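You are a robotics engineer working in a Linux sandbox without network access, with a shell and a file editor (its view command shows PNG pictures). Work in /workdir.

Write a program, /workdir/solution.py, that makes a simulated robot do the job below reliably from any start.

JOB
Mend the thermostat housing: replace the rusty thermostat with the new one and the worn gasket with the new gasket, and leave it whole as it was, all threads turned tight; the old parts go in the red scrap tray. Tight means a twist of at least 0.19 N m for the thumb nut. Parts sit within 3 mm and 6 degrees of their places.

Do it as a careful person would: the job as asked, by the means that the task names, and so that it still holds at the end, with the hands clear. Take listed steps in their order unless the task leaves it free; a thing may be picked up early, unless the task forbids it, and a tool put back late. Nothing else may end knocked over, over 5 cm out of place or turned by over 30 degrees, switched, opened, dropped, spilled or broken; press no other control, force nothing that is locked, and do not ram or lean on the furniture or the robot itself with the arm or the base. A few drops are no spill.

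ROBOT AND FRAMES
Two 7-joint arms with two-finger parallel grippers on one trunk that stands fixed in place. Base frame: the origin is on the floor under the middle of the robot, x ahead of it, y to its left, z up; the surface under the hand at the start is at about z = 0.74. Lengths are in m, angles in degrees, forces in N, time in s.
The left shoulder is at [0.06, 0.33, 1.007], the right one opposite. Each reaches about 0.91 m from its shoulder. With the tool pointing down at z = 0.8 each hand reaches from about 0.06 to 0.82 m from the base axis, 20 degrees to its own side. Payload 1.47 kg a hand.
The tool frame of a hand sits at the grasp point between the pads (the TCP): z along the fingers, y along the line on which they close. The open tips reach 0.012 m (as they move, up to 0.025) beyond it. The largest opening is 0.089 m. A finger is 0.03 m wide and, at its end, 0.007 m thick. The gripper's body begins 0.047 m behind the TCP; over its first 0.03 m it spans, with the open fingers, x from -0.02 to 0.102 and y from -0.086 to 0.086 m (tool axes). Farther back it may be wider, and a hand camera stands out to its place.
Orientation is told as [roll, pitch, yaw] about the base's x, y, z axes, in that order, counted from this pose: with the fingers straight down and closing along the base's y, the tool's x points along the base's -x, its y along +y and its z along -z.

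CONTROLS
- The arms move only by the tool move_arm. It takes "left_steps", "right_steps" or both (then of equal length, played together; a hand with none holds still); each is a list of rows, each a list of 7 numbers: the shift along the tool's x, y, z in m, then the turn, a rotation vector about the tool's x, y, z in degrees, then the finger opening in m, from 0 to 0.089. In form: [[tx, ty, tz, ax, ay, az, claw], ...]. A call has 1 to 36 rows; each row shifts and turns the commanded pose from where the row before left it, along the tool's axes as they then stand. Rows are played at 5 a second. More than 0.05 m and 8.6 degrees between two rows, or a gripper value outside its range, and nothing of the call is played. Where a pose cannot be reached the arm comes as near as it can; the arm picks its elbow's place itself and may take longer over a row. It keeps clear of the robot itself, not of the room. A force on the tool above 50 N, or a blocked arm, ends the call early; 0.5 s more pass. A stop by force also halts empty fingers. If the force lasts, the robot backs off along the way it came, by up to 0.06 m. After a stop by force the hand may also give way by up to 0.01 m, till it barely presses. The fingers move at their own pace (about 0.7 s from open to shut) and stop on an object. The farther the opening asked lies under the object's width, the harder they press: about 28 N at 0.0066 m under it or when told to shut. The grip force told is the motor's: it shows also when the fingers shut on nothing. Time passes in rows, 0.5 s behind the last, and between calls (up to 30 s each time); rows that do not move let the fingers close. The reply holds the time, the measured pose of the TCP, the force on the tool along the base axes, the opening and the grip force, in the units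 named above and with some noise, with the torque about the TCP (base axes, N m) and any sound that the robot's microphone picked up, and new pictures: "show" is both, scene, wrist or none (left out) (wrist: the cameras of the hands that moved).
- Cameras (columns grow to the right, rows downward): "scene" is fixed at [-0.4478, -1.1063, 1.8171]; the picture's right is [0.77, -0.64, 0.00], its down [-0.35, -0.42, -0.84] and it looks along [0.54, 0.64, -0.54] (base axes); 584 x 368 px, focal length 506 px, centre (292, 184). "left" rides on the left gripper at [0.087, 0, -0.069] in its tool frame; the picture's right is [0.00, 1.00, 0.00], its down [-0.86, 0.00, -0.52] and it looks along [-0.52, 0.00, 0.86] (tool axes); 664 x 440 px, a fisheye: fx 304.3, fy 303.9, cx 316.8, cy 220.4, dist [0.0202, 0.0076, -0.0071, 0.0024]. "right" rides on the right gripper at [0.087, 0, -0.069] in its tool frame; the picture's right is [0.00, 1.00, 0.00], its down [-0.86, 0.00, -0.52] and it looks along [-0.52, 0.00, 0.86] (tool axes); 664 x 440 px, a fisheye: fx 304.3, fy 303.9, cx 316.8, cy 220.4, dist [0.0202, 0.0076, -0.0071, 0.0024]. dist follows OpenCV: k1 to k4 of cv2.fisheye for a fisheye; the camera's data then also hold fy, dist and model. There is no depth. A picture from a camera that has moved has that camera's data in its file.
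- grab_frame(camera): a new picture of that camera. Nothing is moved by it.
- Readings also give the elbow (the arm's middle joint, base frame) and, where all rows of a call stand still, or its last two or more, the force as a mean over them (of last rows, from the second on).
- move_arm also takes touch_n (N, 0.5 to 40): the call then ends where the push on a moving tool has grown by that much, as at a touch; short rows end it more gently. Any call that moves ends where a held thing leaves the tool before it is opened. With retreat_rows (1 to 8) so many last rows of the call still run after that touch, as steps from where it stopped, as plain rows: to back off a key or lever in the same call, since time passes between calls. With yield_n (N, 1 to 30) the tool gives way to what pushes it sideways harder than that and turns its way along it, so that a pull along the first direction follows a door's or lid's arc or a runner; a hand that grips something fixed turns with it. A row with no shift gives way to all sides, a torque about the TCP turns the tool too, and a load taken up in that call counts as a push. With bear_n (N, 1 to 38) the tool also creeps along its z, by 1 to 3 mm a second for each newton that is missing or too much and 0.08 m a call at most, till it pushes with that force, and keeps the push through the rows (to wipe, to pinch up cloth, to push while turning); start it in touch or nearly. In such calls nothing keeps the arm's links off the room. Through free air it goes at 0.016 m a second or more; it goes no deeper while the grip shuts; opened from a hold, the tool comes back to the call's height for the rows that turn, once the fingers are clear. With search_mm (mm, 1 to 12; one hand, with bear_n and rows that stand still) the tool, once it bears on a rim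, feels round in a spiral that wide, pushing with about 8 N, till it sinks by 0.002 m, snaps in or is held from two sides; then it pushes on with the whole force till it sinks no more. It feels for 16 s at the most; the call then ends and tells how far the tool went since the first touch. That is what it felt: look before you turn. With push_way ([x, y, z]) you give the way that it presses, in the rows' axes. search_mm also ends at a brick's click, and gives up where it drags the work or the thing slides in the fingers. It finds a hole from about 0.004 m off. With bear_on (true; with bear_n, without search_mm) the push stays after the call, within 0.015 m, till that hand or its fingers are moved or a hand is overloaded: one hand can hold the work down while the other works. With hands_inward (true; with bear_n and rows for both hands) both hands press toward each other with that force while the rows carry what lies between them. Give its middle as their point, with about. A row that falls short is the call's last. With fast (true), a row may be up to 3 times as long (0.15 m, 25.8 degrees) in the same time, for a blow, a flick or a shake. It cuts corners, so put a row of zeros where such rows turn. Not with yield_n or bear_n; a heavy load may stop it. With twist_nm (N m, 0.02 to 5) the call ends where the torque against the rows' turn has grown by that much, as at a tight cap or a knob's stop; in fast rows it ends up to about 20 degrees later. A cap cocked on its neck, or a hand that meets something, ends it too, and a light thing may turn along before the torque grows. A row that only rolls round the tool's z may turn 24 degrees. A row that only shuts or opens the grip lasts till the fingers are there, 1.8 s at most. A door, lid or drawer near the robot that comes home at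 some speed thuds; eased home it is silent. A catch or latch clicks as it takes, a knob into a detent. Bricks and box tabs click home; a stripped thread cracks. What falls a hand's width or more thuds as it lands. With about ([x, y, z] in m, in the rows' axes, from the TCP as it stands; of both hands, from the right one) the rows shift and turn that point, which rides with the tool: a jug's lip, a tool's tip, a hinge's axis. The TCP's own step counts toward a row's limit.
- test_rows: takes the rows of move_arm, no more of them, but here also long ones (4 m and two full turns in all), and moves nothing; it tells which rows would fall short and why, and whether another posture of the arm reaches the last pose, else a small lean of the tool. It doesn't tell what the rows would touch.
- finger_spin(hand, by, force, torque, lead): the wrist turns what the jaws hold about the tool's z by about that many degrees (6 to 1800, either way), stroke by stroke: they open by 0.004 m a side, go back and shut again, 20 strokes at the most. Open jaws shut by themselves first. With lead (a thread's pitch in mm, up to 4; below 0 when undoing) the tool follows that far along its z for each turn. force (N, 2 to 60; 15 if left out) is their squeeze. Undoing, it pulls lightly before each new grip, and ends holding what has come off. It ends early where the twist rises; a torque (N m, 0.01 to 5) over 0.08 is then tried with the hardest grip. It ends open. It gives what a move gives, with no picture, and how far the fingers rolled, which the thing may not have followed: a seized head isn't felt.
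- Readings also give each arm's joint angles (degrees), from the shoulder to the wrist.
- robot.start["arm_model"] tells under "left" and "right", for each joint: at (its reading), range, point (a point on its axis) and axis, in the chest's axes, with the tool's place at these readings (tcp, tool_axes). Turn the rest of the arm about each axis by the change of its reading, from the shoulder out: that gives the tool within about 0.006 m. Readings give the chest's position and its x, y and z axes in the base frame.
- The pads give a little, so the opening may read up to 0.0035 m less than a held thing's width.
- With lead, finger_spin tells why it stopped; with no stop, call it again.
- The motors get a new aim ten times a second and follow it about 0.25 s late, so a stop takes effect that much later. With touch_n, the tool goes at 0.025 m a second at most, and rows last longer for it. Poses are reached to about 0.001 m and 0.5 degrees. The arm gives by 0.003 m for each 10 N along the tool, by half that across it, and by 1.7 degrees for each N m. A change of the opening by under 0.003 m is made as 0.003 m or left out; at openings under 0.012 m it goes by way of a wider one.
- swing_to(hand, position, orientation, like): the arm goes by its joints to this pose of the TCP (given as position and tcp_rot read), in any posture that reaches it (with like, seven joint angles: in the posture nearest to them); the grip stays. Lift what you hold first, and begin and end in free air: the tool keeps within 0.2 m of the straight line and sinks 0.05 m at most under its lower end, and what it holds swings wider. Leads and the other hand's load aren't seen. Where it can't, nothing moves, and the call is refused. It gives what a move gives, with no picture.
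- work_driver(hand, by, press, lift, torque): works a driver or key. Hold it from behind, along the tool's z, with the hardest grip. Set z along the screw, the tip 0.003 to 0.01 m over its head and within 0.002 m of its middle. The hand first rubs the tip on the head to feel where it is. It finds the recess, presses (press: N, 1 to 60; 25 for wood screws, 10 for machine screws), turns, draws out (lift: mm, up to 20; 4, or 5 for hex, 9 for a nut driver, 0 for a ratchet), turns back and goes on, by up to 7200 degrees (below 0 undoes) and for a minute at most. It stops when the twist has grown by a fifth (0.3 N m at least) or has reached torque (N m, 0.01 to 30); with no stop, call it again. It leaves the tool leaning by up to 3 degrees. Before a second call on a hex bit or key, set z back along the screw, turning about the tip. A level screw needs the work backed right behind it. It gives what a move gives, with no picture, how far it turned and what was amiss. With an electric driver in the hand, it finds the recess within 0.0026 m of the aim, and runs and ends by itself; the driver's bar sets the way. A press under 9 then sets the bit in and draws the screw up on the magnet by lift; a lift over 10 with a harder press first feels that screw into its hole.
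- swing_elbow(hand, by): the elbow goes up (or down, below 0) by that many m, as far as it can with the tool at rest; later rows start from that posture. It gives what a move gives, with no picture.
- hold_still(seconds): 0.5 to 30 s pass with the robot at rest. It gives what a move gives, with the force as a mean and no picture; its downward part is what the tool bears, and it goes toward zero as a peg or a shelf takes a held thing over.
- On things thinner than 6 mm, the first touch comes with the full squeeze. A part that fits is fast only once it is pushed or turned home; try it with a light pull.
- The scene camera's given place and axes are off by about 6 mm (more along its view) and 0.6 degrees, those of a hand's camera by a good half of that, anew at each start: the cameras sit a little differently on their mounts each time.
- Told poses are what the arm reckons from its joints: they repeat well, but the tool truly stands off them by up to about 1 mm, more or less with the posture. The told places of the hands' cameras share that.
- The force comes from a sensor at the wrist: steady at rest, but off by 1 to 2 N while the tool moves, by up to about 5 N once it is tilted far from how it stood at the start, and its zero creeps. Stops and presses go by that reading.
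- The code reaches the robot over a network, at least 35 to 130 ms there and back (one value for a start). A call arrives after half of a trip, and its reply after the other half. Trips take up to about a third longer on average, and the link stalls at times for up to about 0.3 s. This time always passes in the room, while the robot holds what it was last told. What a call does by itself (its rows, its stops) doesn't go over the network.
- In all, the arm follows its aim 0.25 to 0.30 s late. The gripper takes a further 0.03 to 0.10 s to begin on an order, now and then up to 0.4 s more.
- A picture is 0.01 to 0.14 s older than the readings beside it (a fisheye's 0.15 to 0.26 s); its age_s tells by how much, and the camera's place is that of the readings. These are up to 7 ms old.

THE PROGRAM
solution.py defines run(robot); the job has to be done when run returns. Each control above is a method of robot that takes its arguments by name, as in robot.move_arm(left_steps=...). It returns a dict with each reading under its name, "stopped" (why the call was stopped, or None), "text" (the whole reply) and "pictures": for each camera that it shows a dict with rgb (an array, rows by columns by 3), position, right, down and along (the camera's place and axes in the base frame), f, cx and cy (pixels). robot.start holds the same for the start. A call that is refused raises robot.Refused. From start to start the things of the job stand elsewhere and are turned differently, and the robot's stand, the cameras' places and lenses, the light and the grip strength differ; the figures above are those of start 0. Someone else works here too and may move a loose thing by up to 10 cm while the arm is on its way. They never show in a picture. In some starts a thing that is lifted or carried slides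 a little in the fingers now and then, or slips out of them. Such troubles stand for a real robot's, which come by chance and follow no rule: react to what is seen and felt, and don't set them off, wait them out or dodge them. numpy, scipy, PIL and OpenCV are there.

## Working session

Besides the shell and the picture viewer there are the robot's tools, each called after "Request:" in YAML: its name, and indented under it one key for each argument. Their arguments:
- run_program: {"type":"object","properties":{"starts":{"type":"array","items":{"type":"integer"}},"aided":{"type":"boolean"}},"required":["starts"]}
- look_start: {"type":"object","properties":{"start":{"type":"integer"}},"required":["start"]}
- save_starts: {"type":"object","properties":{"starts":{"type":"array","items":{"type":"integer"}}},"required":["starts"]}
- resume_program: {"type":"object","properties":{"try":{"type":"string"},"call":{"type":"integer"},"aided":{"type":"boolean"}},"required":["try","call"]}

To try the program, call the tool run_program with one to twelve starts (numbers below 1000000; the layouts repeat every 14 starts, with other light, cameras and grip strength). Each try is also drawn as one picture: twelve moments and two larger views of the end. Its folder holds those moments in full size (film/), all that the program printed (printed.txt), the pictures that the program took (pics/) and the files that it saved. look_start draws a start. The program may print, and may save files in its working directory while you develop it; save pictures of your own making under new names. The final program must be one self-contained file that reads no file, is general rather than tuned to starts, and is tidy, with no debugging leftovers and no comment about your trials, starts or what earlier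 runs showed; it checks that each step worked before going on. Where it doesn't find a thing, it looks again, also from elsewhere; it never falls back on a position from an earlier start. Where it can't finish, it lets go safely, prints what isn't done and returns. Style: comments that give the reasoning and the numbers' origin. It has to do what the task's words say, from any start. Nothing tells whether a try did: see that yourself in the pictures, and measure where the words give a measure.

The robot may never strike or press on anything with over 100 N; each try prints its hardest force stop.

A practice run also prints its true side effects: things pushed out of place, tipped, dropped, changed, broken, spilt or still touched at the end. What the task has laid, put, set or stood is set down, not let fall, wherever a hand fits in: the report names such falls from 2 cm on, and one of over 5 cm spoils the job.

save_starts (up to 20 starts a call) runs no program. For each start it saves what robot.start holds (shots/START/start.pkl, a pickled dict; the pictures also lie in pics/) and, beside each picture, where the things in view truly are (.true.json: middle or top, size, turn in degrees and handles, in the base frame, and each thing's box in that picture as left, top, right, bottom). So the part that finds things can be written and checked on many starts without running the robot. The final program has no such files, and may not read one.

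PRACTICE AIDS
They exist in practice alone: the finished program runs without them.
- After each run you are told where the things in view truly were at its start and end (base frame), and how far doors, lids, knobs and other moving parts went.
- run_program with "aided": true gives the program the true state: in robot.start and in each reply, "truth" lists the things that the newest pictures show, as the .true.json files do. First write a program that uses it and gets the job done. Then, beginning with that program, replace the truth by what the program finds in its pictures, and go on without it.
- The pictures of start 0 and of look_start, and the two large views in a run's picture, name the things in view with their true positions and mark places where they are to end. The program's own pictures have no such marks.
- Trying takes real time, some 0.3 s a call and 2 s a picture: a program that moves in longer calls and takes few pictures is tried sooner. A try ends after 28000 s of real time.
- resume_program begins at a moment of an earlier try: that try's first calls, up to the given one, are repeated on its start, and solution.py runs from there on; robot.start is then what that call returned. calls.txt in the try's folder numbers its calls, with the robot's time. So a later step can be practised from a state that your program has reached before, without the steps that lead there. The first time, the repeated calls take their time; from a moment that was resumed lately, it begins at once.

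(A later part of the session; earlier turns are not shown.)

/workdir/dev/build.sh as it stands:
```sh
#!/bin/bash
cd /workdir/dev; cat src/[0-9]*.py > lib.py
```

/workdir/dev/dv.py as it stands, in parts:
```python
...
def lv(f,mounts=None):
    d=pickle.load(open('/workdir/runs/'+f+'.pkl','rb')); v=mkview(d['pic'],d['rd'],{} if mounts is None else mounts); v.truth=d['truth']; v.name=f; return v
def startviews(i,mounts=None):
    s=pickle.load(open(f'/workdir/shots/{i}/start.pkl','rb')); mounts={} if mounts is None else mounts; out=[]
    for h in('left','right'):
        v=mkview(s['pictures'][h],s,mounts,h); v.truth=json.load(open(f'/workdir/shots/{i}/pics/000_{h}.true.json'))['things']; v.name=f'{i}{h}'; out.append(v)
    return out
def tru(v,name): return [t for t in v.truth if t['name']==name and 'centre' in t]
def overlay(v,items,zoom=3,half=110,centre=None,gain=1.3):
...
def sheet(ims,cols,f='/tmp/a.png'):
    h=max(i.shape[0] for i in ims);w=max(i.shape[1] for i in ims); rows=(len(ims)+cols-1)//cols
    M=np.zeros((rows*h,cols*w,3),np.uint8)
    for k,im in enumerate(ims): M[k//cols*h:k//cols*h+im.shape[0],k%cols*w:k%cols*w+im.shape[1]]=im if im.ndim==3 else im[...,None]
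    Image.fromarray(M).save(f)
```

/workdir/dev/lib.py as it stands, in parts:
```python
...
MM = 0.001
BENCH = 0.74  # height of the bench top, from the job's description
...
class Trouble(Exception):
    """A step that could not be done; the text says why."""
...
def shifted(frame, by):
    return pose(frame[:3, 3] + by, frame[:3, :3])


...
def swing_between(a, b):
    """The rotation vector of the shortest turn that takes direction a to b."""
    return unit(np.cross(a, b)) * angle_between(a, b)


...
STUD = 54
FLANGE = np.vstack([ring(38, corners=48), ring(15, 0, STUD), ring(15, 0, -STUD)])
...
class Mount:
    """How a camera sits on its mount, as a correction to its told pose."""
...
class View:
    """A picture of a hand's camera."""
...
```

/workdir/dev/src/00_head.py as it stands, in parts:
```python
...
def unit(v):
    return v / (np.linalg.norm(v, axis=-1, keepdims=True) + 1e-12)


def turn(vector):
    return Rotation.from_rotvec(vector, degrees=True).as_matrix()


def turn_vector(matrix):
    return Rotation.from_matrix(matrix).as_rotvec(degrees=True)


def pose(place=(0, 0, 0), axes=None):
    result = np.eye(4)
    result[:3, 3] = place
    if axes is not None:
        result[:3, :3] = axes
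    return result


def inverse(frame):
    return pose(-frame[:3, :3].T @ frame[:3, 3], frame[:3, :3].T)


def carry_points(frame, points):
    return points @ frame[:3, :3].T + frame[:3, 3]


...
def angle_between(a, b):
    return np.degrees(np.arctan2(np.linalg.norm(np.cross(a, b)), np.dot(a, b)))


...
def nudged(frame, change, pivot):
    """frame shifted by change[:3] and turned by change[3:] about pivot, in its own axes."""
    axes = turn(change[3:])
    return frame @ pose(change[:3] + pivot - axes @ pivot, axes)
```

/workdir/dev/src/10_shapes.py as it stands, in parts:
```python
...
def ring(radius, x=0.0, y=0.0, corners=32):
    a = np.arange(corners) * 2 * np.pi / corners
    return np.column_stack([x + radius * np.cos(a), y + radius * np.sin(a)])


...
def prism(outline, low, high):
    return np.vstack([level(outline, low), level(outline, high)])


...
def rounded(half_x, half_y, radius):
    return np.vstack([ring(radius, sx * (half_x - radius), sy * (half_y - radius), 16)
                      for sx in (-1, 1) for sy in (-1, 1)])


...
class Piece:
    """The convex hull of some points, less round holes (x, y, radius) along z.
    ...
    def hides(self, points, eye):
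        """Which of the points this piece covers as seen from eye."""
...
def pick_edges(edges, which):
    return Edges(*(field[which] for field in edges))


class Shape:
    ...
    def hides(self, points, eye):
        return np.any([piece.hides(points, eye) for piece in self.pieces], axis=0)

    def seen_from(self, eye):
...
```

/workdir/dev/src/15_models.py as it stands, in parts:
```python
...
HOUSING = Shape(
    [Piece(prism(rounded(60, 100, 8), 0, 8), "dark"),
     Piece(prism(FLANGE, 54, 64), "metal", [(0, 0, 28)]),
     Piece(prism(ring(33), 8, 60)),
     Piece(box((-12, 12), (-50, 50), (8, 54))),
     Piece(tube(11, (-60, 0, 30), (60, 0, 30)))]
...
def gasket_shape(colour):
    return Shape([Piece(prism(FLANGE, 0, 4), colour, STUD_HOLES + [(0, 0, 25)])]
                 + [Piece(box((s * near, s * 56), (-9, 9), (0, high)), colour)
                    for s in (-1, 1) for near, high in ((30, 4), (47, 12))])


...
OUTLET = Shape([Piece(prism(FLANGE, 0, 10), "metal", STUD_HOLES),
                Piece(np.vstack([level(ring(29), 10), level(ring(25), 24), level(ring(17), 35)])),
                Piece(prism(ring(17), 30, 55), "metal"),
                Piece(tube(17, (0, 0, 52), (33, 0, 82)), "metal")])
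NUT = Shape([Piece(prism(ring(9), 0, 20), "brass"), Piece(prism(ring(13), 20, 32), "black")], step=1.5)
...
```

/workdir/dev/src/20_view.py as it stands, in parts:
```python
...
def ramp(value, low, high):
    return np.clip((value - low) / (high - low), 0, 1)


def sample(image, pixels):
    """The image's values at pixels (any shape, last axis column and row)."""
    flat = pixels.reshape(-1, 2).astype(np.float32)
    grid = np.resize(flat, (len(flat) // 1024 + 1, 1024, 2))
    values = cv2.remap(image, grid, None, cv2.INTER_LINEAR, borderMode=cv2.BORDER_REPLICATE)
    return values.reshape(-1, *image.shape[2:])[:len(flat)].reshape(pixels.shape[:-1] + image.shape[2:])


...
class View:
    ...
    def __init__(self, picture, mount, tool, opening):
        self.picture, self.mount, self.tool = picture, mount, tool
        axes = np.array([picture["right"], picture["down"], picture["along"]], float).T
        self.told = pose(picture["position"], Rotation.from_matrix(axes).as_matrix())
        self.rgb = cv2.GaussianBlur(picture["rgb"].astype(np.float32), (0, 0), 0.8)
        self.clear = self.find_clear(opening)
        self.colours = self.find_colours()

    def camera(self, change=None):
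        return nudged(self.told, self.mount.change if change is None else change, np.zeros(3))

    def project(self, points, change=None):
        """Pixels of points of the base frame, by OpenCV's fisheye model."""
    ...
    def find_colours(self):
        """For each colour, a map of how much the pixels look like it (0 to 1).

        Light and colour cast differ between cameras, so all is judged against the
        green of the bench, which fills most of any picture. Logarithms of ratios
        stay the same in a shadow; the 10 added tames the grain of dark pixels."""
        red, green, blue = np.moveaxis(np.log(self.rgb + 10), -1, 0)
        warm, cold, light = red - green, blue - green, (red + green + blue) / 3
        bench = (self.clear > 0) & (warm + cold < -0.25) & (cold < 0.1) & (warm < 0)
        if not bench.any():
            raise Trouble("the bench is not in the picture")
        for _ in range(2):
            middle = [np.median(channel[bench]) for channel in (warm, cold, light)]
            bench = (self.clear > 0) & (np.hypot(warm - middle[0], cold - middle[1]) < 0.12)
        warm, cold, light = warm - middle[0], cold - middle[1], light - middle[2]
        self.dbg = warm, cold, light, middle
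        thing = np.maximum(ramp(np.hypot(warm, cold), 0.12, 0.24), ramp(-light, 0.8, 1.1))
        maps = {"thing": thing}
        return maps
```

View /tmp/a.png

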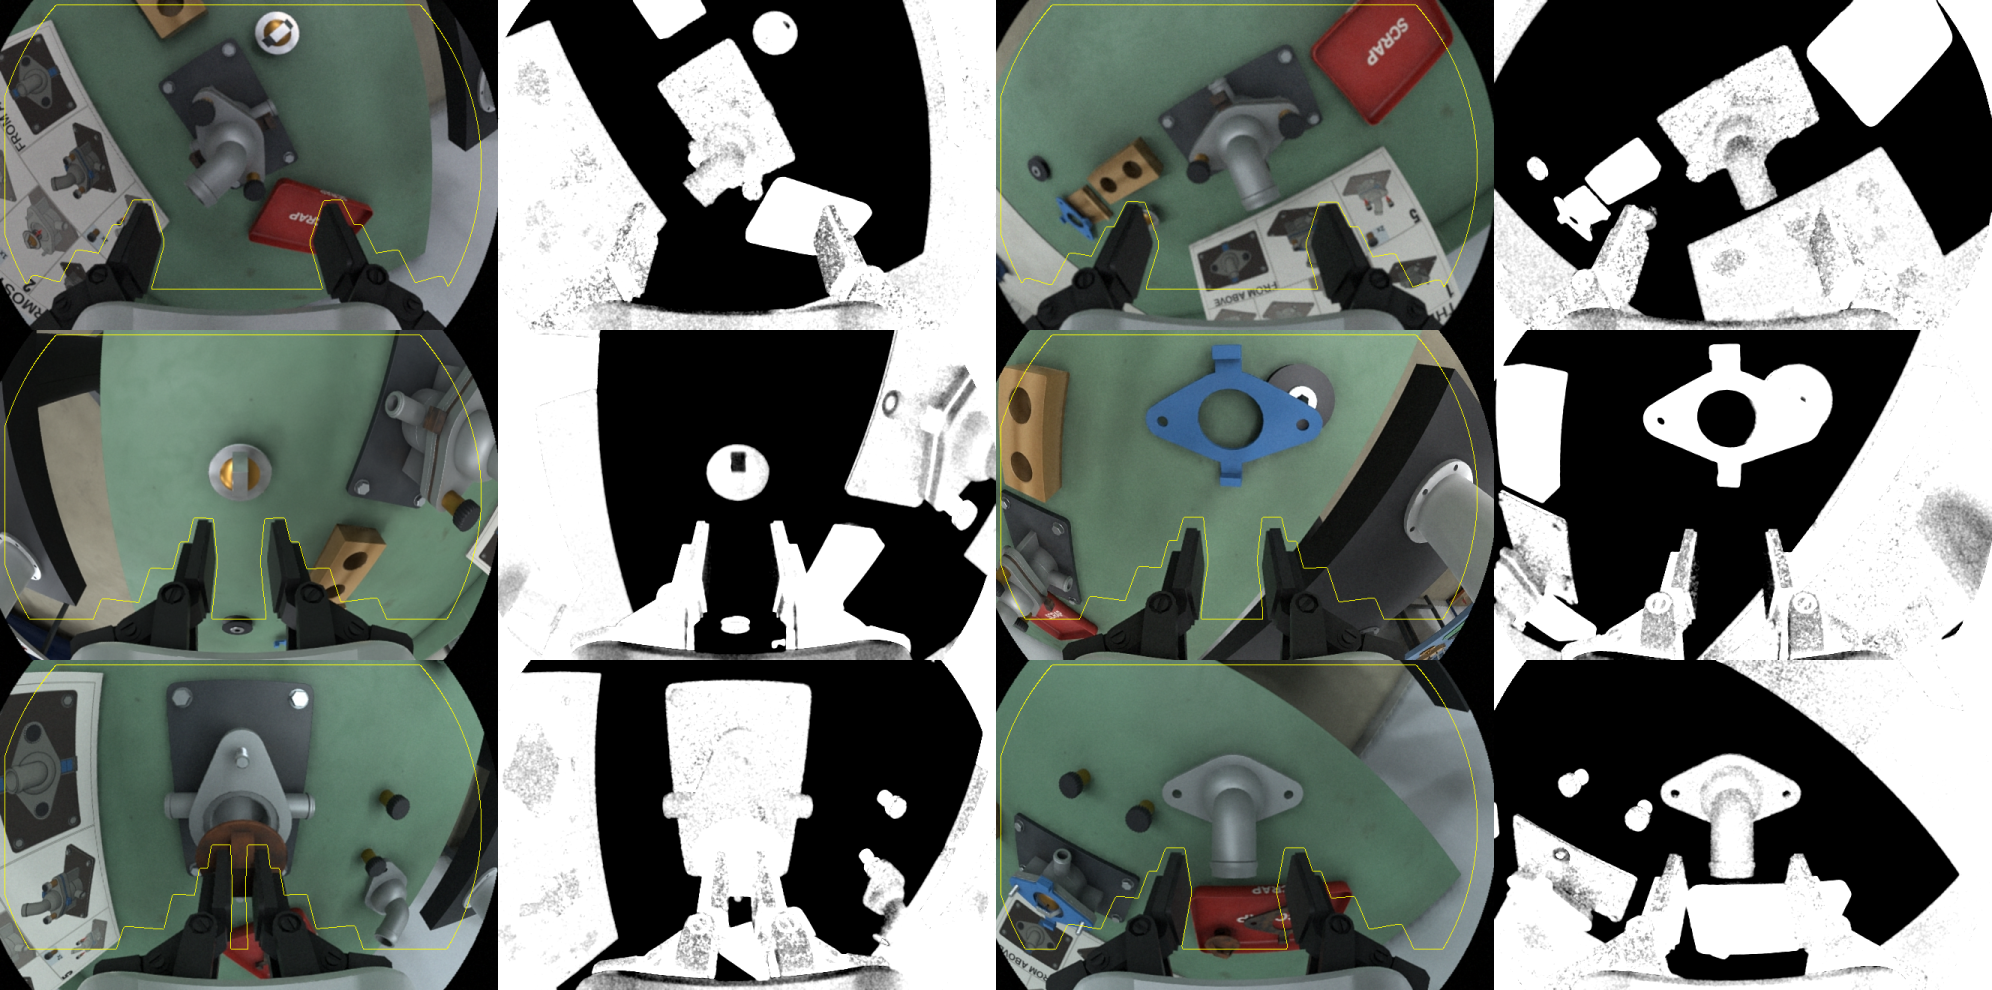

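```bash
cd /workdir/dev; python - <<'EOF'
from dv import *
S={}
def add(k,v,P):
    uv=v.project(np.atleast_2d(np.array(P,float)))
    ok=sample(v.clear,uv)>0.9
    for p in uv[ok]: S.setdefault(k,[]).append([float(sample(c,p[None])[0]) for c in v.dbg[:3]])
M=[]
V=[v for i in range(14) for v in startviews(i)]+[lv(f[len('/workdir/runs/'):-4]) for f in glob.glob('/workdir/runs/012*/*.pkl')]
for v in V:
    M.append(v.dbg[3]); eye=v.camera()[:3,3]
    for t in tru(v,'new gasket'):
        a=np.radians(t['yaw']); add('blue',v,[np.array(t['centre'])+[s*0.037*np.cos(a),s*0.037*np.sin(a),0] for s in(1,-1)])
    for t in tru(v,'red scrap tray'):
        a=np.radians(t['yaw']); add('red',v,[np.array(t['centre'])+[s*0.08*np.cos(a),s*0.08*np.sin(a),-0.008] for s in(1,-1)])
    for t in tru(v,'drilled block'): add('wood',v,np.array(t['centre'])+[0.022,0,0.016])
    for t in tru(v,'thumb nut'):
        add('black',v,np.array(t['centre'])+[0,0,0.016]); d=unit((eye-t['centre'])*[1,1,0])
        if angle_between(eye-t['centre'],Z)>32: add('sleeve',v,np.array(t['centre'])+d*0.009+[0,0,-0.011])
    for t in tru(v,'new thermostat'):
        a=np.radians(t['yaw']); n=np.array([-np.sin(a),np.cos(a),0]); n*=np.sign(n@(eye-t['centre']))
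        add('dome',v,np.array(t['centre'])+n*0.012+[0,0,0.011]); add('steel',v,np.array(t['centre'])+n*0.022+[0,0,0.006])
    for t in tru(v,'worn gasket'):
        s=np.sign(eye[0]-t['centre'][0]); add('plate',v,[np.array(t['centre'])*[1,1,0]+[s*0.048,y,0.748] for y in(-0.06,0.06)]); add('alu',v,np.array(t['centre'])+[s*0.024,0.022,0.009])
for f,P in (('007_start0/g0',[[0.645+x,0.12+y,0.808] for x in(-0.01,0,0.01) for y in (-0.04,-0.033,0.033,0.04)]),):
    add('worn',lv(f),P)
add('rusty',lv('007_start0/t0'),[[0.645+x,0.12+y,0.804] for x in(-0.02,-0.012,0.012,0.02) for y in (-0.01,0,0.01)])
print(np.percentile(M,[0,10,50,90,100],axis=0))
for k,s in S.items(): print(k,len(s),*[np.percentile(np.array(s)[:,c],[3,15,50,85,97]) for c in range(3)])
EOF
```

```text
[[-0.28 -0.23  4.36]
 [-0.25 -0.18  4.49]
 [-0.22 -0.15  4.65]
 [-0.19 -0.13  4.79]
 [-0.17 -0.11  4.87]]
blue 100 [-0.28 -0.26 -0.23 -0.19 -0.06] [0.22 0.46 0.52 0.53 0.54] [-0.11 -0.06  0.04  0.09  0.16]
red 68 [1.01 1.05 1.09 1.16 1.21] [0.07 0.08 0.1  0.11 0.13] [-0.6  -0.55 -0.43 -0.3  -0.21]
wood 48 [0.37 0.38 0.4  0.41 0.42] [-0.18 -0.17 -0.16 -0.14 -0.12] [0.04 0.1  0.18 0.24 0.28]
black 112 [0.1  0.16 0.19 0.2  0.22] [0.11 0.17 0.19 0.2  0.22] [-0.87 -0.84 -0.74 -0.51 -0.3 ]
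sleeve 89 [0.17 0.25 0.39 0.46 0.48] [-0.54 -0.46 -0.24  0.09  0.15] [-0.89 -0.65 -0.49 -0.1   0.19]
dome 60 [0.24 0.38 0.46 0.5  0.52] [-0.56 -0.53 -0.44 -0.19  0.1 ] [-0.62 -0.49 -0.08  0.35  0.49]
steel 61 [0.11 0.17 0.19 0.23 0.31] [-0.1   0.09  0.14  0.16  0.17] [-0.14 -0.05  0.09  0.59  0.94]
plate 127 [0.13 0.15 0.16 0.18 0.19] [0.17 0.18 0.2  0.21 0.22] [-0.79 -0.71 -0.56 -0.41 -0.29]
alu 58 [0.16 0.17 0.18 0.2  0.2 ] [0.13 0.14 0.16 0.16 0.17] [-0.93 -0.25 -0.07  0.14  0.23]
worn 12 [0.23 0.26 0.32 0.36 0.39] [-0.02 -0.01  0.02  0.08  0.1 ] [-0.87 -0.82 -0.74 -0.61 -0.56]
rusty 12 [0.44 0.49 0.55 0.59 0.61] [-0.1  -0.09 -0.06  0.    0.01] [-0.93 -0.81 -0.58 -0.45 -0.38]
```

```bash
cd /workdir/dev/src; python - <<'EOF'
s=open('20_view.py').read()
i=s.index('        self.dbg = warm')
s=s[:i]+'''        # Measured (warm, cold): grey things (0.18, 0.16), the new gasket (-0.23, 0.52),
        # the tray (1.1, 0.1), brass (0.45, -0.45), wood (0.4, -0.16), rust (0.3 to 0.55, 0).
        thing = np.maximum(ramp(np.hypot(warm, cold), 0.10, 0.20), ramp(-light, 0.8, 1.1))
        grey = thing * ramp(np.hypot(warm - 0.18, cold - 0.16), 0.24, 0.14)
        red = ramp(warm, 0.7, 0.95)
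        return {"thing": thing, "grey": grey, "red": red,
                "black": grey * ramp(light, 0.0, -0.3),
                "blue": ramp(cold - warm, 0.25, 0.55),
                "brass": ramp(-cold, 0.15, 0.35),
                "rust": thing * (1 - red) * ramp(warm - cold, 0.1, 0.25) * ramp(light, 0.0, -0.3)}
'''
s=s.replace('''        self.colours = self.find_colours()
''','''        self.colours = self.find_colours()
        # Square roots of brightness: the grain is then about as strong in dark as in light.
        self.tone = np.sqrt(self.rgb)
''')
open('20_view.py','w').write(s)
s=open('15_models.py').read()
s=s.replace('"metal"','"grey"').replace('"dark"','"black"').replace('"paper"','"grey"')
open('15_models.py','w').write(s)
EOF
cat > 25_fit.py <<'EOF'


# ---------------------------------------------------------------------------
# Finding a shape in pictures
# ---------------------------------------------------------------------------

RANDOM = np.random.default_rng(0)


def visible_edges(shape, frame, view, covers=(), most=400):
    """The edges of a shape at frame that none of covers, (shape, frame) pairs, hides."""
    eye = view.camera()[:3, 3]
    edges = shape.seen_from(carry_points(inverse(frame), eye))
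    for other, where in covers:
        back = inverse(where)
        edges = pick_edges(edges, ~other.hides(carry_points(back @ frame, edges.point), carry_points(back, eye)))
    return pick_edges(edges, RANDOM.permutation(len(edges.point))[:most])


def likeness(view, edges, frames, across):
    """For each of frames, how well the picture shows the edges there (at best near 1).

    It compares the pixels that lie `across` pixels to either side of each edge: the
    inner one should have the piece's colour, the outer one not, and at least they
    should differ. Each colour counts alike, so that a small brass sleeve is missed
    as much as a big black head."""
    if not len(edges.point):
        return np.zeros(len(frames))
    step = across * np.linalg.norm(frames[0, :3, 3] - view.told[:3, 3]) / view.picture["f"]
    inner, outer = (view.project((edges.point + side * step * edges.out) @ frames[:, :3, :3].transpose(0, 2, 1)
                                 + frames[:, None, :3, 3]) for side in (-1, 1))
    weight = sample(view.clear, (inner + outer) / 2) * edges.length
    differ = ramp(np.linalg.norm(sample(view.tone, inner) - sample(view.tone, outer), axis=-1), 0.3, 2)

    def mean(values, which):
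        # What is mostly out of sight counts for less.
        return (values * weight[:, which]).sum(1) / np.maximum(weight[:, which].sum(1), 0.5 * edges.length[which].sum())

    scores = []
    for colour in set(edges.colour[edges.rim]):
        which = edges.rim & (edges.colour == colour)
        inside, outside = (sample(view.colours[colour], pixels[:, which]) for pixels in (inner, outer))
        scores.append(mean(inside * (1 - outside), which))
    return 0.7 * np.mean(scores or [0], axis=0) + 0.3 * mean(differ, slice(None))


def settle(shape, frame, views, spread, covers=(), rounds=10):
    """The pose near frame that looks best, by a random search that narrows down.

    spread is how far off frame may be: three shifts and three turns in its own axes."""
    edges = [visible_edges(shape, frame, view, covers, 160) for view in views]
    pixel = np.mean([np.linalg.norm(frame[:3, 3] - v.told[:3, 3]) / v.picture["f"] for v in views])
    middle, scatter = np.zeros(6), np.eye(6)
    for _ in range(rounds):
        tries = RANDOM.multivariate_normal(middle, scatter, 200)
        tries[0] = middle
        changes = tries * spread
        frames = np.tile(np.eye(4), (len(tries), 1, 1))
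        frames[:, :3, :3] = turn(changes[:, 3:])
        frames[:, :3, 3] = changes[:, :3] + shape.middle - frames[:, :3, :3] @ shape.middle
        frames = frame @ frames
        across = np.clip(np.std(changes[:, :3], axis=0).max() / pixel / 2, 1.5, 5)
        score = np.mean([likeness(v, e, frames, across) for v, e in zip(views, edges)], axis=0)
        best = tries[np.argsort(0.003 * (tries ** 2).sum(1) - score)[:20]]
        middle, scatter = best.mean(0), 0.3 * scatter + np.cov(best.T)
    return nudged(frame, middle * spread, shape.middle)


def match_edges(shape, frame, view, covers, reach):
    """Look up to reach pixels to both sides of each edge for the true one.

    Gives the edge points, the pixels found, the normals there and weights."""
    edges = visible_edges(shape, frame, view, covers)
    pixels = view.project(carry_points(frame, edges.point))
    normal = view.project(carry_points(frame, edges.point + 0.2 * MM * edges.out)) - pixels
    length = edges.length * np.linalg.norm(normal, axis=1) / (0.2 * MM)
    normal = unit(normal)
    offsets = np.arange(-reach - 1, reach + 1.1, 0.5)
    line = pixels[:, None] + offsets[:, None] * normal[:, None]
    tangent = normal[:, None, ::-1] * (1, -1)
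    profile = np.mean([sample(view.tone, line + k * tangent) for k in (-1, 0, 1)], axis=0)
    slope = np.linalg.norm(profile[:, 2:] - profile[:, :-2], axis=2)
    offsets, rows = offsets[2:-2], np.arange(len(pixels))
    peaks = slope[:, 1:-1] * (slope[:, 1:-1] >= np.maximum(slope[:, :-2], slope[:, 2:]))
    # Of two edges, the nearer is taken unless the other is much sharper.
    at = np.argmax(np.sqrt(peaks) * np.exp(-(offsets / reach) ** 2), axis=1)
    before, top, after = (slope[rows, at + k] for k in range(3))
    offset = offsets[at] + 0.25 * np.clip((after - before) / (2 * top - before - after + 1e-6), -1, 1)
    found = pixels + offset[:, None] * normal
    usable = np.minimum(length, 6) * (sample(view.clear, found) > 0.99)
    return edges.point, found, normal, usable * ramp(peaks[rows, at], 0.15, 0.6), usable


Fit = namedtuple("Fit", "frame quality")
# The cameras are off by a good half of 6 mm and 0.6 degrees, more along their view.
MOUNT_SPREAD = np.array([3 * MM, 3 * MM, 5 * MM, 0.5, 0.5, 0.5])


def refine(shape, frame, views, spread, covers=(), mounts=(), reaches=(3, 2, 1.5)):
    """Fit the edges to a fraction of a pixel; with mounts, correct those cameras too.

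    The quality is the share of the edges that lie within a pixel of a true one."""
    unknown = np.concatenate([np.zeros(6)] + [mount.change / MOUNT_SPREAD for mount in mounts])

    def unpack(values):
        for k, mount in enumerate(mounts, 1):
            mount.change = values[6 * k:6 * k + 6] * MOUNT_SPREAD
        return nudged(frame, values[:6] * spread, shape.middle)

    def misses(where):
        return np.concatenate([((view.project(carry_points(where, point)) - found) * normal).sum(1)
                               for view, (point, found, normal, _, _) in zip(views, matches)])

    def residuals(values):
        miss = misses(unpack(values))
        # A stray match pulls less the farther off it is; neighbouring errors are
        # alike, so 10 pixels of edge count as one measurement good to 0.3 pixels.
        return np.concatenate([np.sqrt(weight / 10) / 0.3 * miss / (1 + (miss / (0.5 * reach)) ** 2) ** 0.35, values])

    for reach in reaches:
        matches = [match_edges(shape, unpack(unknown), view, covers, reach) for view in views]
        weight, usable = (np.concatenate([match[k] for match in matches]) for k in (3, 4))
        unknown = least_squares(residuals, unknown, max_nfev=8, diff_step=None).x
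    fitted = unpack(unknown)
    return Fit(fitted, (weight * (np.abs(misses(fitted)) < 1)).sum() / (usable.sum() + 20))
EOF
cd ..; ./build.sh; cat >> dv.py <<'EOF'
def hpose(v):
    t=tru(v,'worn gasket')[0]['centre']; return pose([t[0],t[1],BENCH])
def up(fr,z,y=0): return fr@pose([0,y*MM,z*MM])
def closed(H): return [(gasket_shape('rust'),up(H,64)),(OUTLET,up(H,68)),(NUT,up(H,78,54)),(NUT,up(H,78,-54))]
EOF
python - <<'EOF'
from dv import *
m={}
V=[lv(f'007_start0/{n}',m) for n in ('e0','e1','e2','t3')]
H=pose([0.645,0.12,BENCH])
t=time.time()
f=refine(HOUSING,H,V[:3],np.array([3*MM,3*MM,1e-6,1e-3,1e-3,1]),mounts=[m['left']],reaches=(6,4,3,2,1.5))
print(time.time()-t,f.frame[:3,3]*1000,turn_vector(f.frame[:3,:3]),f.quality,m['left'].change*[1e3,1e3,1e3,1,1,1])
sheet([overlay(v,[(HOUSING,f.frame)],zoom=2.6,half=185) for v in V],2)
EOF
```

```text
0.15594029426574707 [645.13 119.94 740.  ] [ 0.   -0.    1.47] 0.5001640569027619 [-4.35 -4.85  0.72 -1.77  1.76 -1.36]
```

View /tmp/a.png

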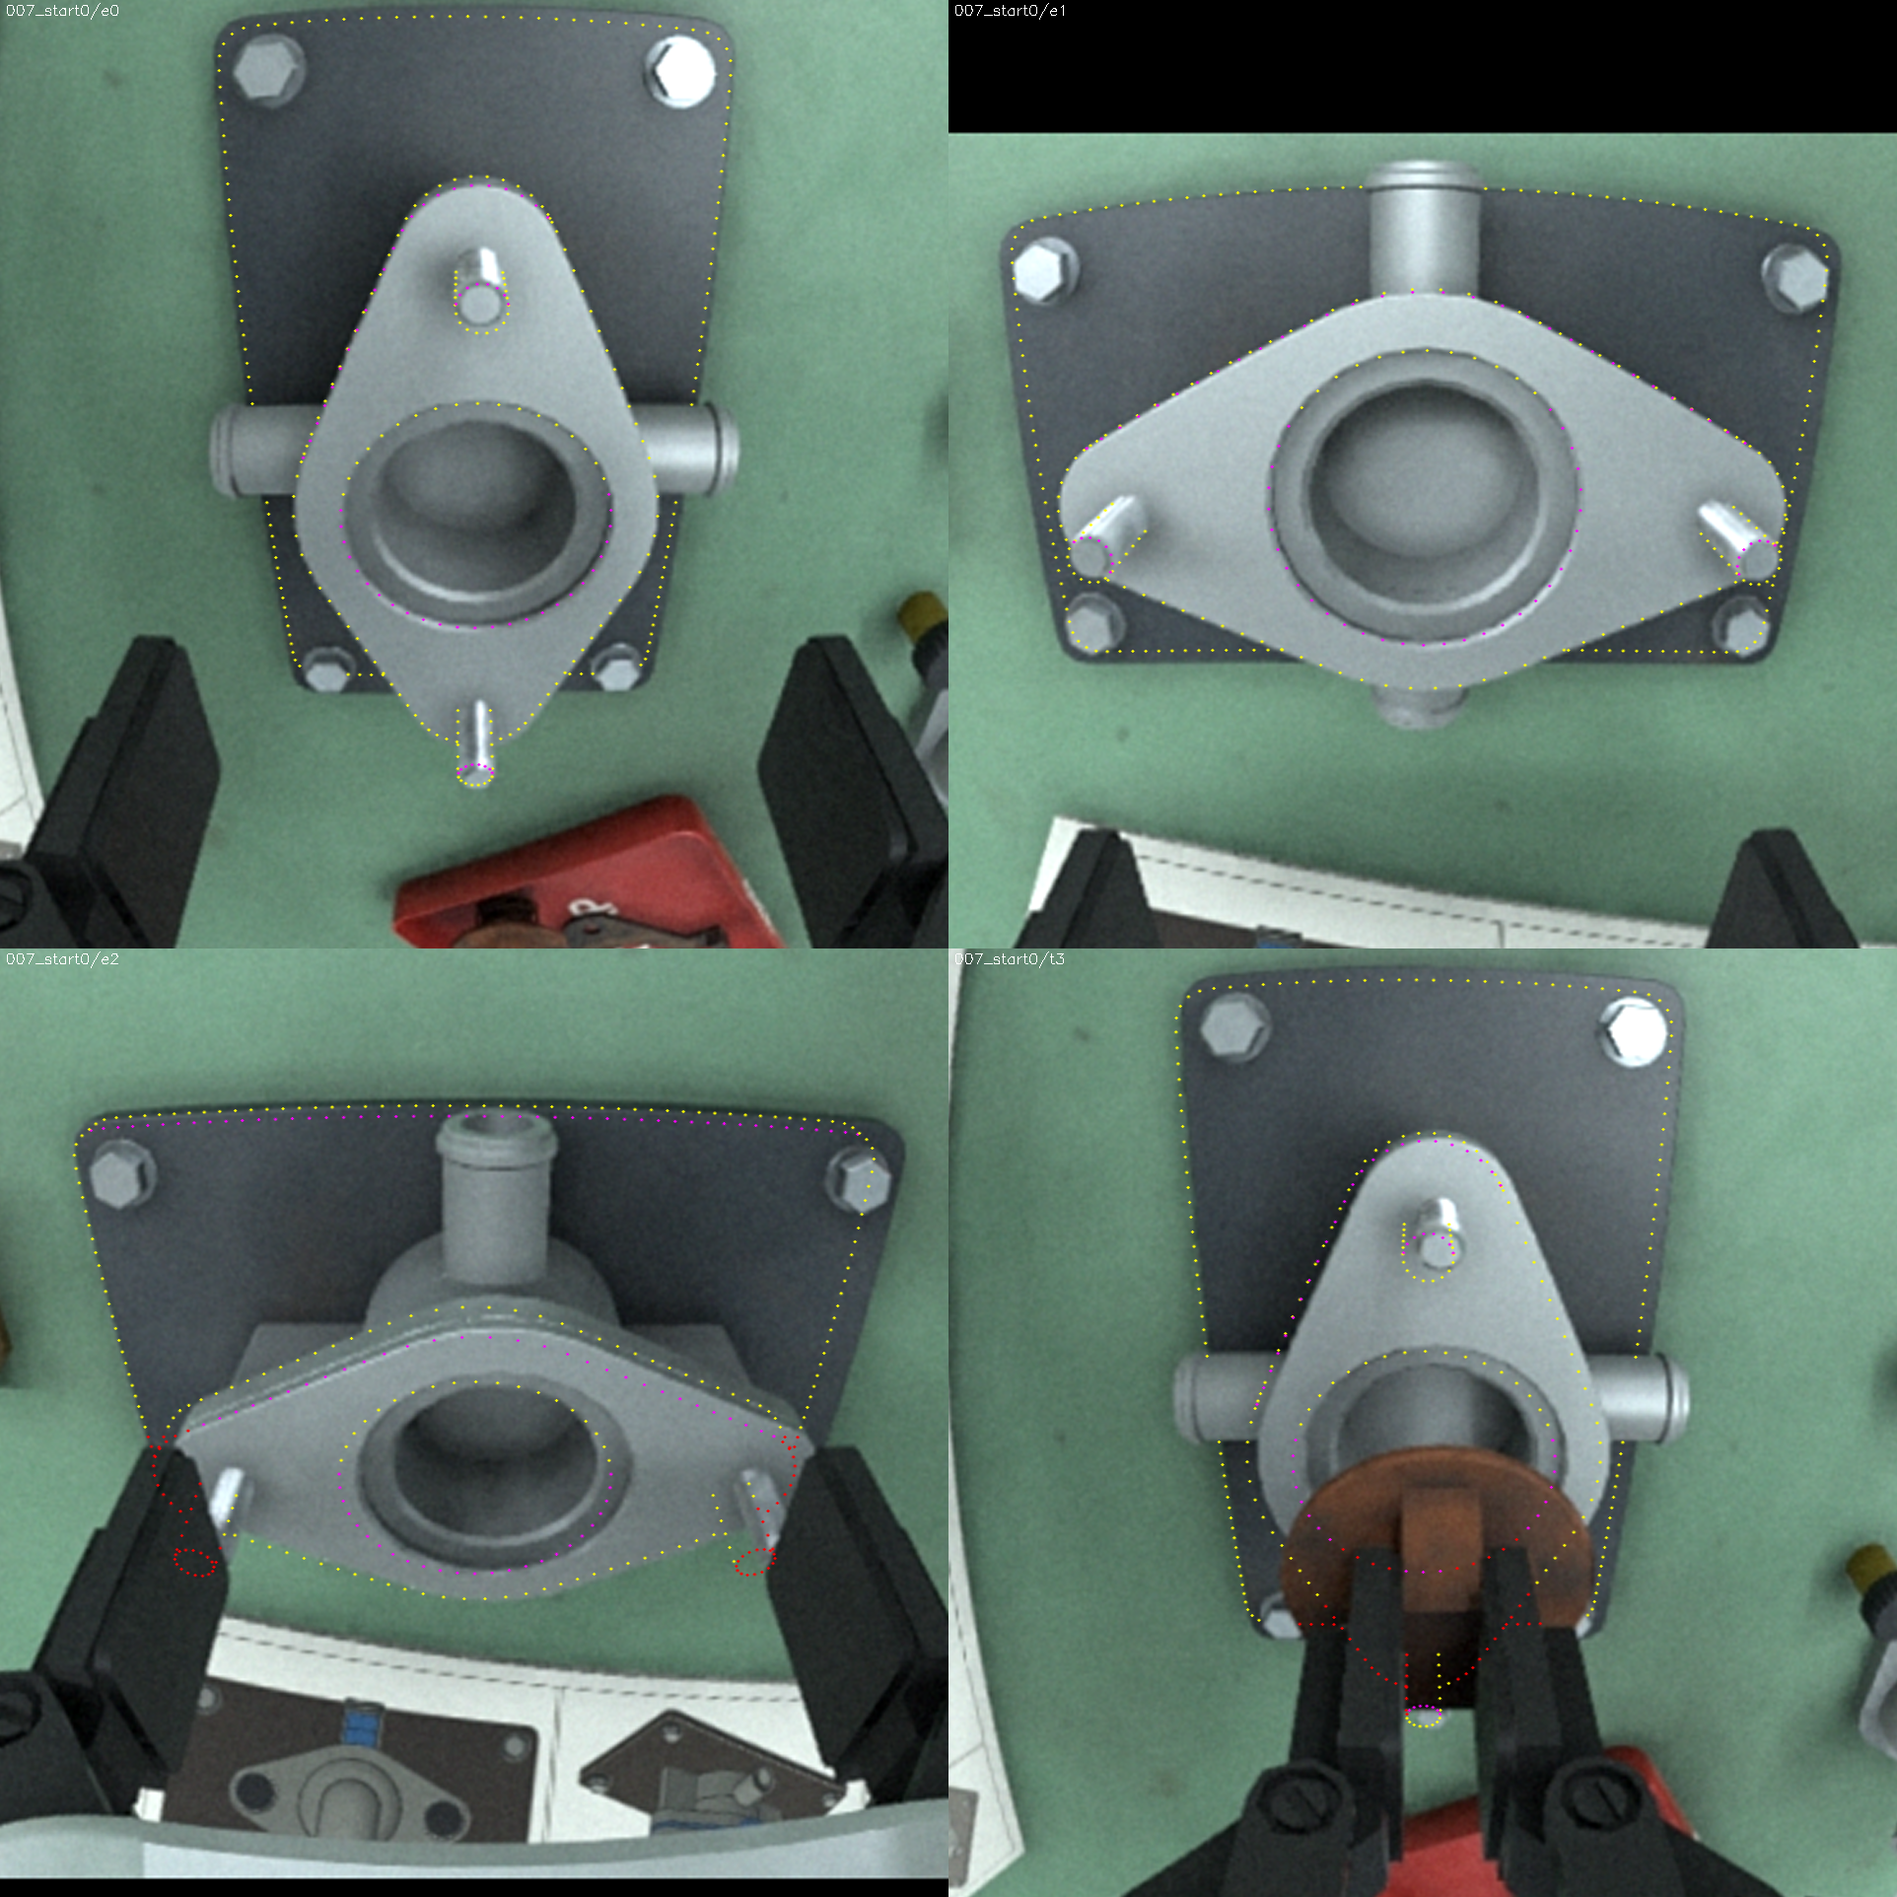

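```bash
cd /workdir/dev; cat > dims.py <<'EOF'
from dv import *
def edge_cost(sh,fr,views,covers=(),reach=3):
    tot=0;n=0
    for v in views:
        P,found,nrm,w,us=match_edges(sh,fr,v,covers,reach)
        m=((v.project(carry_points(fr,P))-found)*nrm).sum(1)
        tot+=(w*np.exp(-(m/0.7)**2)).sum(); n+=us.sum()
    return tot/(n+1e-9)
def tune(make,d,evalf,steps=(1,0.5,0.25),keys=None):
    best=evalf(make(**d))
    for st in steps:
        for rep in range(2):
            ch=False
            for k in keys or d:
                for sg in(1,-1):
                    while True:
                        e=dict(d); e[k]=d[k]+sg*st; s=evalf(make(**e))
                        if s>best+1e-4: best=s;d=e;ch=True
                        else: break
            print(st,round(best,4),d,flush=True)
            if not ch: break
    return d
S6=[1e3,1e3,1e3,1,1,1]
EOF
python - <<'EOF'
from dims import *
m={}
V=[lv(f'007_start0/{n}',m) for n in ('e0','e1','e2')]
H=pose([0.645,0.12,BENCH]); sp=np.array([1*MM,1*MM,1e-6,1e-3,1e-3,0.1])
fl=Shape([Piece(prism(FLANGE, 54, 64), "grey", [(0, 0, 28)])])
f=refine(fl,H,V,sp,mounts=[m['left']],reaches=(10,8,6,4,3,2,1.5))
print(f.frame[:3,3]*1000,turn_vector(f.frame[:3,:3]),f.quality,m['left'].change*S6)
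def make(px,py,ph,pr,r1,r2,lo,rec):
    F=np.vstack([ring(r1, corners=48), ring(r2, 0, STUD), ring(r2, 0, -STUD)])
    return Shape([Piece(prism(rounded(px,py,pr), 0, ph), "black"),Piece(prism(F, lo, 64), "grey", [(0, 0, rec)])]+HOUSING.pieces[2:5],step=4)
c0=m['left'].change.copy()
def ev(sh):
    m['left'].change=c0.copy()
    f=refine(sh,H,V,sp,mounts=[m['left']],reaches=(5,3,2)); return edge_cost(sh,f.frame,V)
d=tune(make,dict(px=62,py=104,ph=8,pr=8,r1=38,r2=15,lo=54,rec=28),ev)
sh=make(**d); f=refine(sh,H,V,sp,mounts=[m['left']])
print(f.frame[:3,3]*1000,turn_vector(f.frame[:3,:3]),f.quality,m['left'].change*S6)
sheet([overlay(v,[(sh,f.frame)],zoom=1.8,half=185) for v in V],3)
EOF
```

```text
[645.68 120.39 740.  ] [ 0.   -0.    0.01] 0.6026288615271613 [ 0.45 -1.33  0.73 -0.64 -0.12 -0.56]
1 0.6287 {'px': 63, 'py': 107, 'ph': 7, 'pr': 9, 'r1': 39, 'r2': 16, 'lo': 53, 'rec': 29}
1 0.6287 {'px': 63, 'py': 107, 'ph': 7, 'pr': 9, 'r1': 39, 'r2': 16, 'lo': 53, 'rec': 29}
0.5 0.6332 {'px': 63, 'py': 107, 'ph': 7, 'pr': 8.5, 'r1': 39, 'r2': 16, 'lo': 52.5, 'rec': 29}
0.5 0.6332 {'px': 63, 'py': 107, 'ph': 7, 'pr': 8.5, 'r1': 39, 'r2': 16, 'lo': 52.5, 'rec': 29}
0.25 0.6453 {'px': 63.25, 'py': 107, 'ph': 7, 'pr': 8.75, 'r1': 38.75, 'r2': 16, 'lo': 52.25, 'rec': 29}
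0.25 0.647 {'px': 63.0, 'py': 107, 'ph': 6.75, 'pr': 8.5, 'r1': 38.75, 'r2': 16, 'lo': 52.25, 'rec': 29}
[646.05 121.7  740.  ] [ 0.   -0.   -1.48] 0.8427989540771909 [-0.04 -0.01 -1.41 -0.41 -0.04  1.22]
```

View /tmp/a.png

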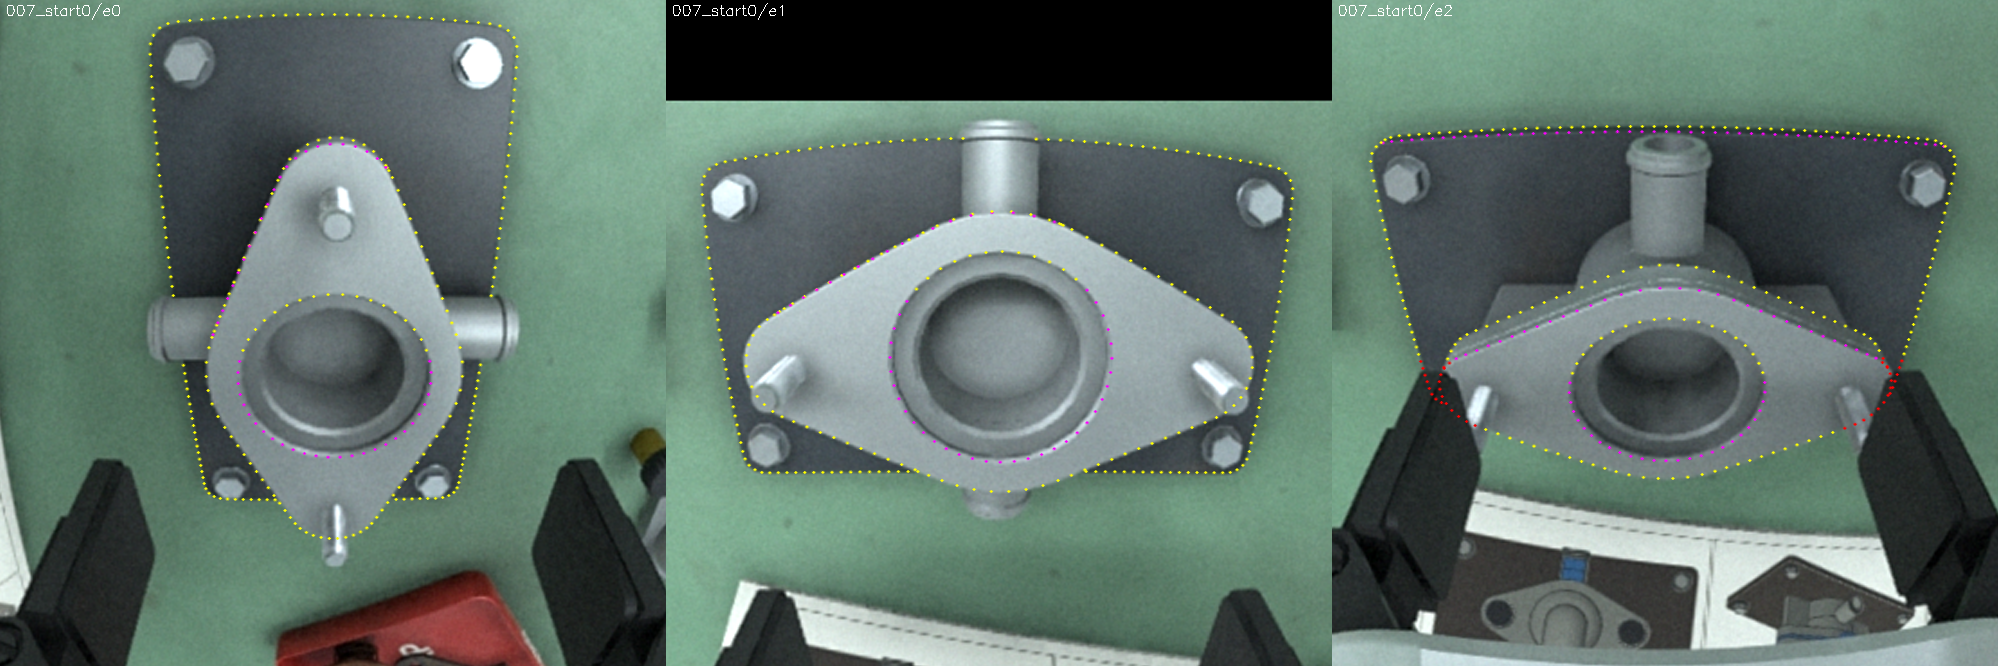

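```bash
cd /workdir/dev/src; cat > 30_hand.py <<'EOF'


# ---------------------------------------------------------------------------
# The arms
# ---------------------------------------------------------------------------

DOWN = np.diag([-1.0, 1.0, -1.0])  # the tool's axes at roll, pitch and yaw 0
WIDE = 0.089
# From arm_model: the wrist lies 0.2468 m behind the TCP and 0.076 m to the side, and
# at most 0.649 m from the shoulder. Some of that is kept in hand for corrections.
WRIST_BACK, WRIST_ASIDE, WRIST_REACH = 0.2468, 0.076, 0.634


def tool_down(place, yaw):
    return pose(place, turn(Z * yaw) @ DOWN)


class Hand:
    """One arm. It keeps track of the commanded pose, from which all rows count."""

    def __init__(self, robot, name, readings):
        self.robot, self.name, self.readings = robot, name, readings
        self.side = 1 if name == "left" else -1
        self.shoulder = np.array(readings["chest position"]) + readings["arm_model"][name]["point"][0]
        self.mount = Mount()
        self.aim = self.tool()
        self.opening = min(self.read("width"), WIDE)

    def read(self, what):
        return np.array(self.readings[f"{self.name}_{what}"], float)

    def tool(self):
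        axes = Rotation.from_euler("xyz", self.read("tcp_rot"), degrees=True).as_matrix()
        return pose(self.read("position"), axes @ DOWN)

    def wrist(self, tool):
        """The wrist's place, and how far the last joint is wound (5 to 355 degrees are in range)."""
        flange = tool[:3, 3] - WRIST_BACK * tool[:3, 2]
        inward = unit((self.shoulder - flange) @ tool[:3, :2])
        return flange + WRIST_ASIDE * tool[:3, :2] @ inward, np.degrees(np.arctan2(inward[1], inward[0])) % 360

    def stretch(self, tool):
        return np.linalg.norm(self.wrist(tool)[0] - self.shoulder)

    def reaches(self, tool):
        return 0.24 < self.stretch(tool) < WRIST_REACH

    def wound(self):
        return 180 + self.side * self.read("joint angles")[6]

    def call(self, control, **options):
        reply = getattr(self.robot, control)(**options)
        self.readings.update(reply)
        return reply

    def play(self, rows, **options):
        """Play rows (arrays of shift and turn) with the present opening; True if stopped early."""
        steps = [[float(value) for value in (*row, self.opening)[:7]] for row in rows]
        stopped = self.call("move_arm", **{f"{self.name}_steps": steps}, **options)["stopped"]
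        if stopped:
            self.aim = self.tool()
        else:
            for row in steps:
                self.aim = self.aim @ pose(row[:3], turn(row[3:6]))
        return bool(stopped)

    def path(self, goal, step=0.04):
        """Poses along the straight way to goal, turning the way round that the wrist allows."""
        start = self.aim
        swing = swing_between(start[:3, 2], goal[:3, 2])
        twist = turn_vector((turn(swing) @ start[:3, :3]).T @ goal[:3, :3])[2]
        shift = goal[:3, 3] - start[:3, 3]
        if abs(twist) > 15 or np.linalg.norm(shift) > 0.06:
            wound = self.wrist(start)[1]
            wound += 360 * round((self.wound() - wound) / 360)
            twist += 360 * round((wound - self.wrist(goal)[1] - twist) / 360)
        count = max(1, int(np.ceil(max(np.linalg.norm(shift) / step, np.hypot(np.linalg.norm(swing), twist) / 8.4))))
        return [pose(start[:3, 3] + shift * part, turn(swing * part) @ start[:3, :3] @ turn(Z * twist * part))
                for part in np.arange(1, count + 1) / count]

    def follow(self, poses, **options):
        rows, before = [], self.aim
        for tool in poses:
            change = inverse(before) @ tool
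            rows.append((*change[:3, 3], *turn_vector(change[:3, :3])))
            before = tool
        return self.play(rows, **options)

    def raise_elbow(self):
        """Turning the tool drags the elbow sideways, where in time it would meet the wall."""
        aside = unit(np.cross(self.wrist(self.aim)[0] - self.shoulder, Z))
        if abs((self.read("elbow") - self.shoulder) @ aside) > 0.08:
            try:
                self.call("swing_elbow", hand=self.name, by=0.3)
            except self.robot.Refused:
                pass

    def go(self, goal, opening=None):
        """Move through free air."""
        if opening is not None:
            self.opening = opening
        poses = self.path(goal)
        for part in np.array_split(poses, 1 + len(poses) // 18):
            if self.follow(part):
                raise Trouble(f"the {self.name} arm was stopped: {self.readings['stopped']}")
            if len(poses) > 4:
                self.raise_elbow()
        if np.linalg.norm(self.tool()[:3, 3] - goal[:3, 3]) > 0.008:
            self.aim = self.tool()
            raise Trouble(f"the {self.name} arm does not reach")

    def look(self):
        """A picture. It is up to 0.26 s old, so the arm first gets time to come to rest."""
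        self.play([np.zeros(6)], show="wrist")
        picture = self.readings["pictures"][self.name]
        return View(picture, self.mount, self.tool(), self.read("width"))
EOF
cd ..; ./build.sh; cat > devtail.py <<'EOF'


# ===== development only =====
import pickle
np.set_printoptions(suppress=True,precision=2,linewidth=200)
class Spy:
    def __init__(s,robot):
        s.r=robot; s.start=robot.start; s.Refused=robot.Refused; s.rd=dict(robot.start); s.n=0; s.T={}; s.tag=''; s.note(robot.start)
    def note(s,rep):
        seen={}
        for t in rep.get('truth',[]) or []:
            if 'centre' in t: seen.setdefault(t['name'],[]).append(t)
        s.T.update(seen)
    def __getattr__(s,name):
        f=getattr(s.r,name)
        def g(**kw):
            rep=f(**kw); s.n+=1; s.rd.update(rep); s.note(rep)
            for c,pic in (rep.get('pictures') or {}).items():
                if c!='scene' and (kw.get('show') or name=='grab_frame'):
                    pickle.dump({'pic':pic,'truth':rep.get('truth'),'rd':{k:v for k,v in s.rd.items() if k not in('pictures','arm_model','truth')}},open(f'{s.n:03d}{c[0]}_{s.tag}.pkl','wb'))
            return rep
        return g
EOF
cat lib.py devtail.py > ../solution.py; cat >> ../solution.py <<'EOF'
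def feas(h,p,yaw,tilt=0):
    p=np.array(p,float); o=unit((p-h.shoulder)*[1,1,0])
    for k in range(80):
        t=min(tilt+k*2,max(tilt,16)); q=p-o*max(0,k-8)*0.005
        T=pose(q,turn(np.cross(o,Z)*t)@tool_down(q,yaw)[:3,:3])
        if h.stretch(T)<0.63: break
    w=h.wrist(T)[1]
    return T@pose(axes=turn(Z*(w-np.clip(w,15,345))))
def run(robot):
    robot=Spy(robot); rd=dict(robot.start); t0=time.time(); T=robot.T
    L,R=Hand(robot,'left',rd),Hand(robot,'right',rd)
    H=np.array(T['worn gasket'][0]['centre']); H[2]=0
    def err(h,G): return (h.tool()[:3,3]-G[:3,3])*1000
    def view(h,name,p,yaw,tilt=0,w=0.089,fine=0):
        G=feas(h,p,yaw,tilt); h.go(G,w); e=[err(h,G)]; robot.tag=name
        if fine:
            for k in range(3):
                h.follow([shifted(h.aim,-fine*e[-1]/1000)]); e.append(err(h,G))
        h.look(); e.append(err(h,G)); print(name,rd['t'],*e,h.read('joint angles'),h.read('elbow'))
    R.go(tool_down([0.38,-0.33,1.08],-60))
    view(L,'s0',H+[-0.08,0.28,1.08],40,10)
    view(L,'c0',H+[-0.02,-0.02,0.98],60,fine=1)
    view(L,'c1',H+[-0.02,0,0.98],170,fine=0.5)
    view(L,'c2',H+[-0.02,0.02,0.98],280)
    view(L,'c3',H+[-0.14,0.05,0.92],330,fine=0.7)
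    L.go(tool_down([0.38,0.30,1.08],200))
    view(R,'s0',H+[-0.05,-0.40,1.08],-20,10)
    view(R,'c0',H+[-0.02,0,0.98],-30,fine=1)
    view(R,'c1',H+[-0.02,0,0.98],-150,fine=0.5)
    view(R,'c2',H+[-0.02,-0.04,0.98],-270)
    view(R,'c3',H+[-0.12,-0.08,0.94],-300,fine=0.7)
    G=np.array(T['new gasket'][0]['centre']); y=T['new gasket'][0]['yaw']
    R.go(shifted(R.aim,Z*0.06))
    view(R,'g0',G*[1,1,0]+[0,0,1.0],y+90)
    G=np.array(T['new gasket'][0]['centre']); a=np.radians(y+90)
    view(R,'g1',G+[0.05*np.cos(a),0.05*np.sin(a),0.10],y+90,w=0.034)
    R.go(shifted(R.aim,[-0.02,0,0.1]))
    N=np.array(T['new thermostat'][0]['centre'])
    view(R,'t0',N*[1,1,0]+[-0.03,-0.02,0.97],-30,w=0.04)
    N=np.array(T['new thermostat'][0]['centre'])
    if N[0]<H[0]: view(R,'t1',N+[0,0,0.11],(T['new thermostat'][0]['yaw']%180)-180,w=0.03)
    print('real',time.time()-t0)
EOF
```

```text
(no output)
```

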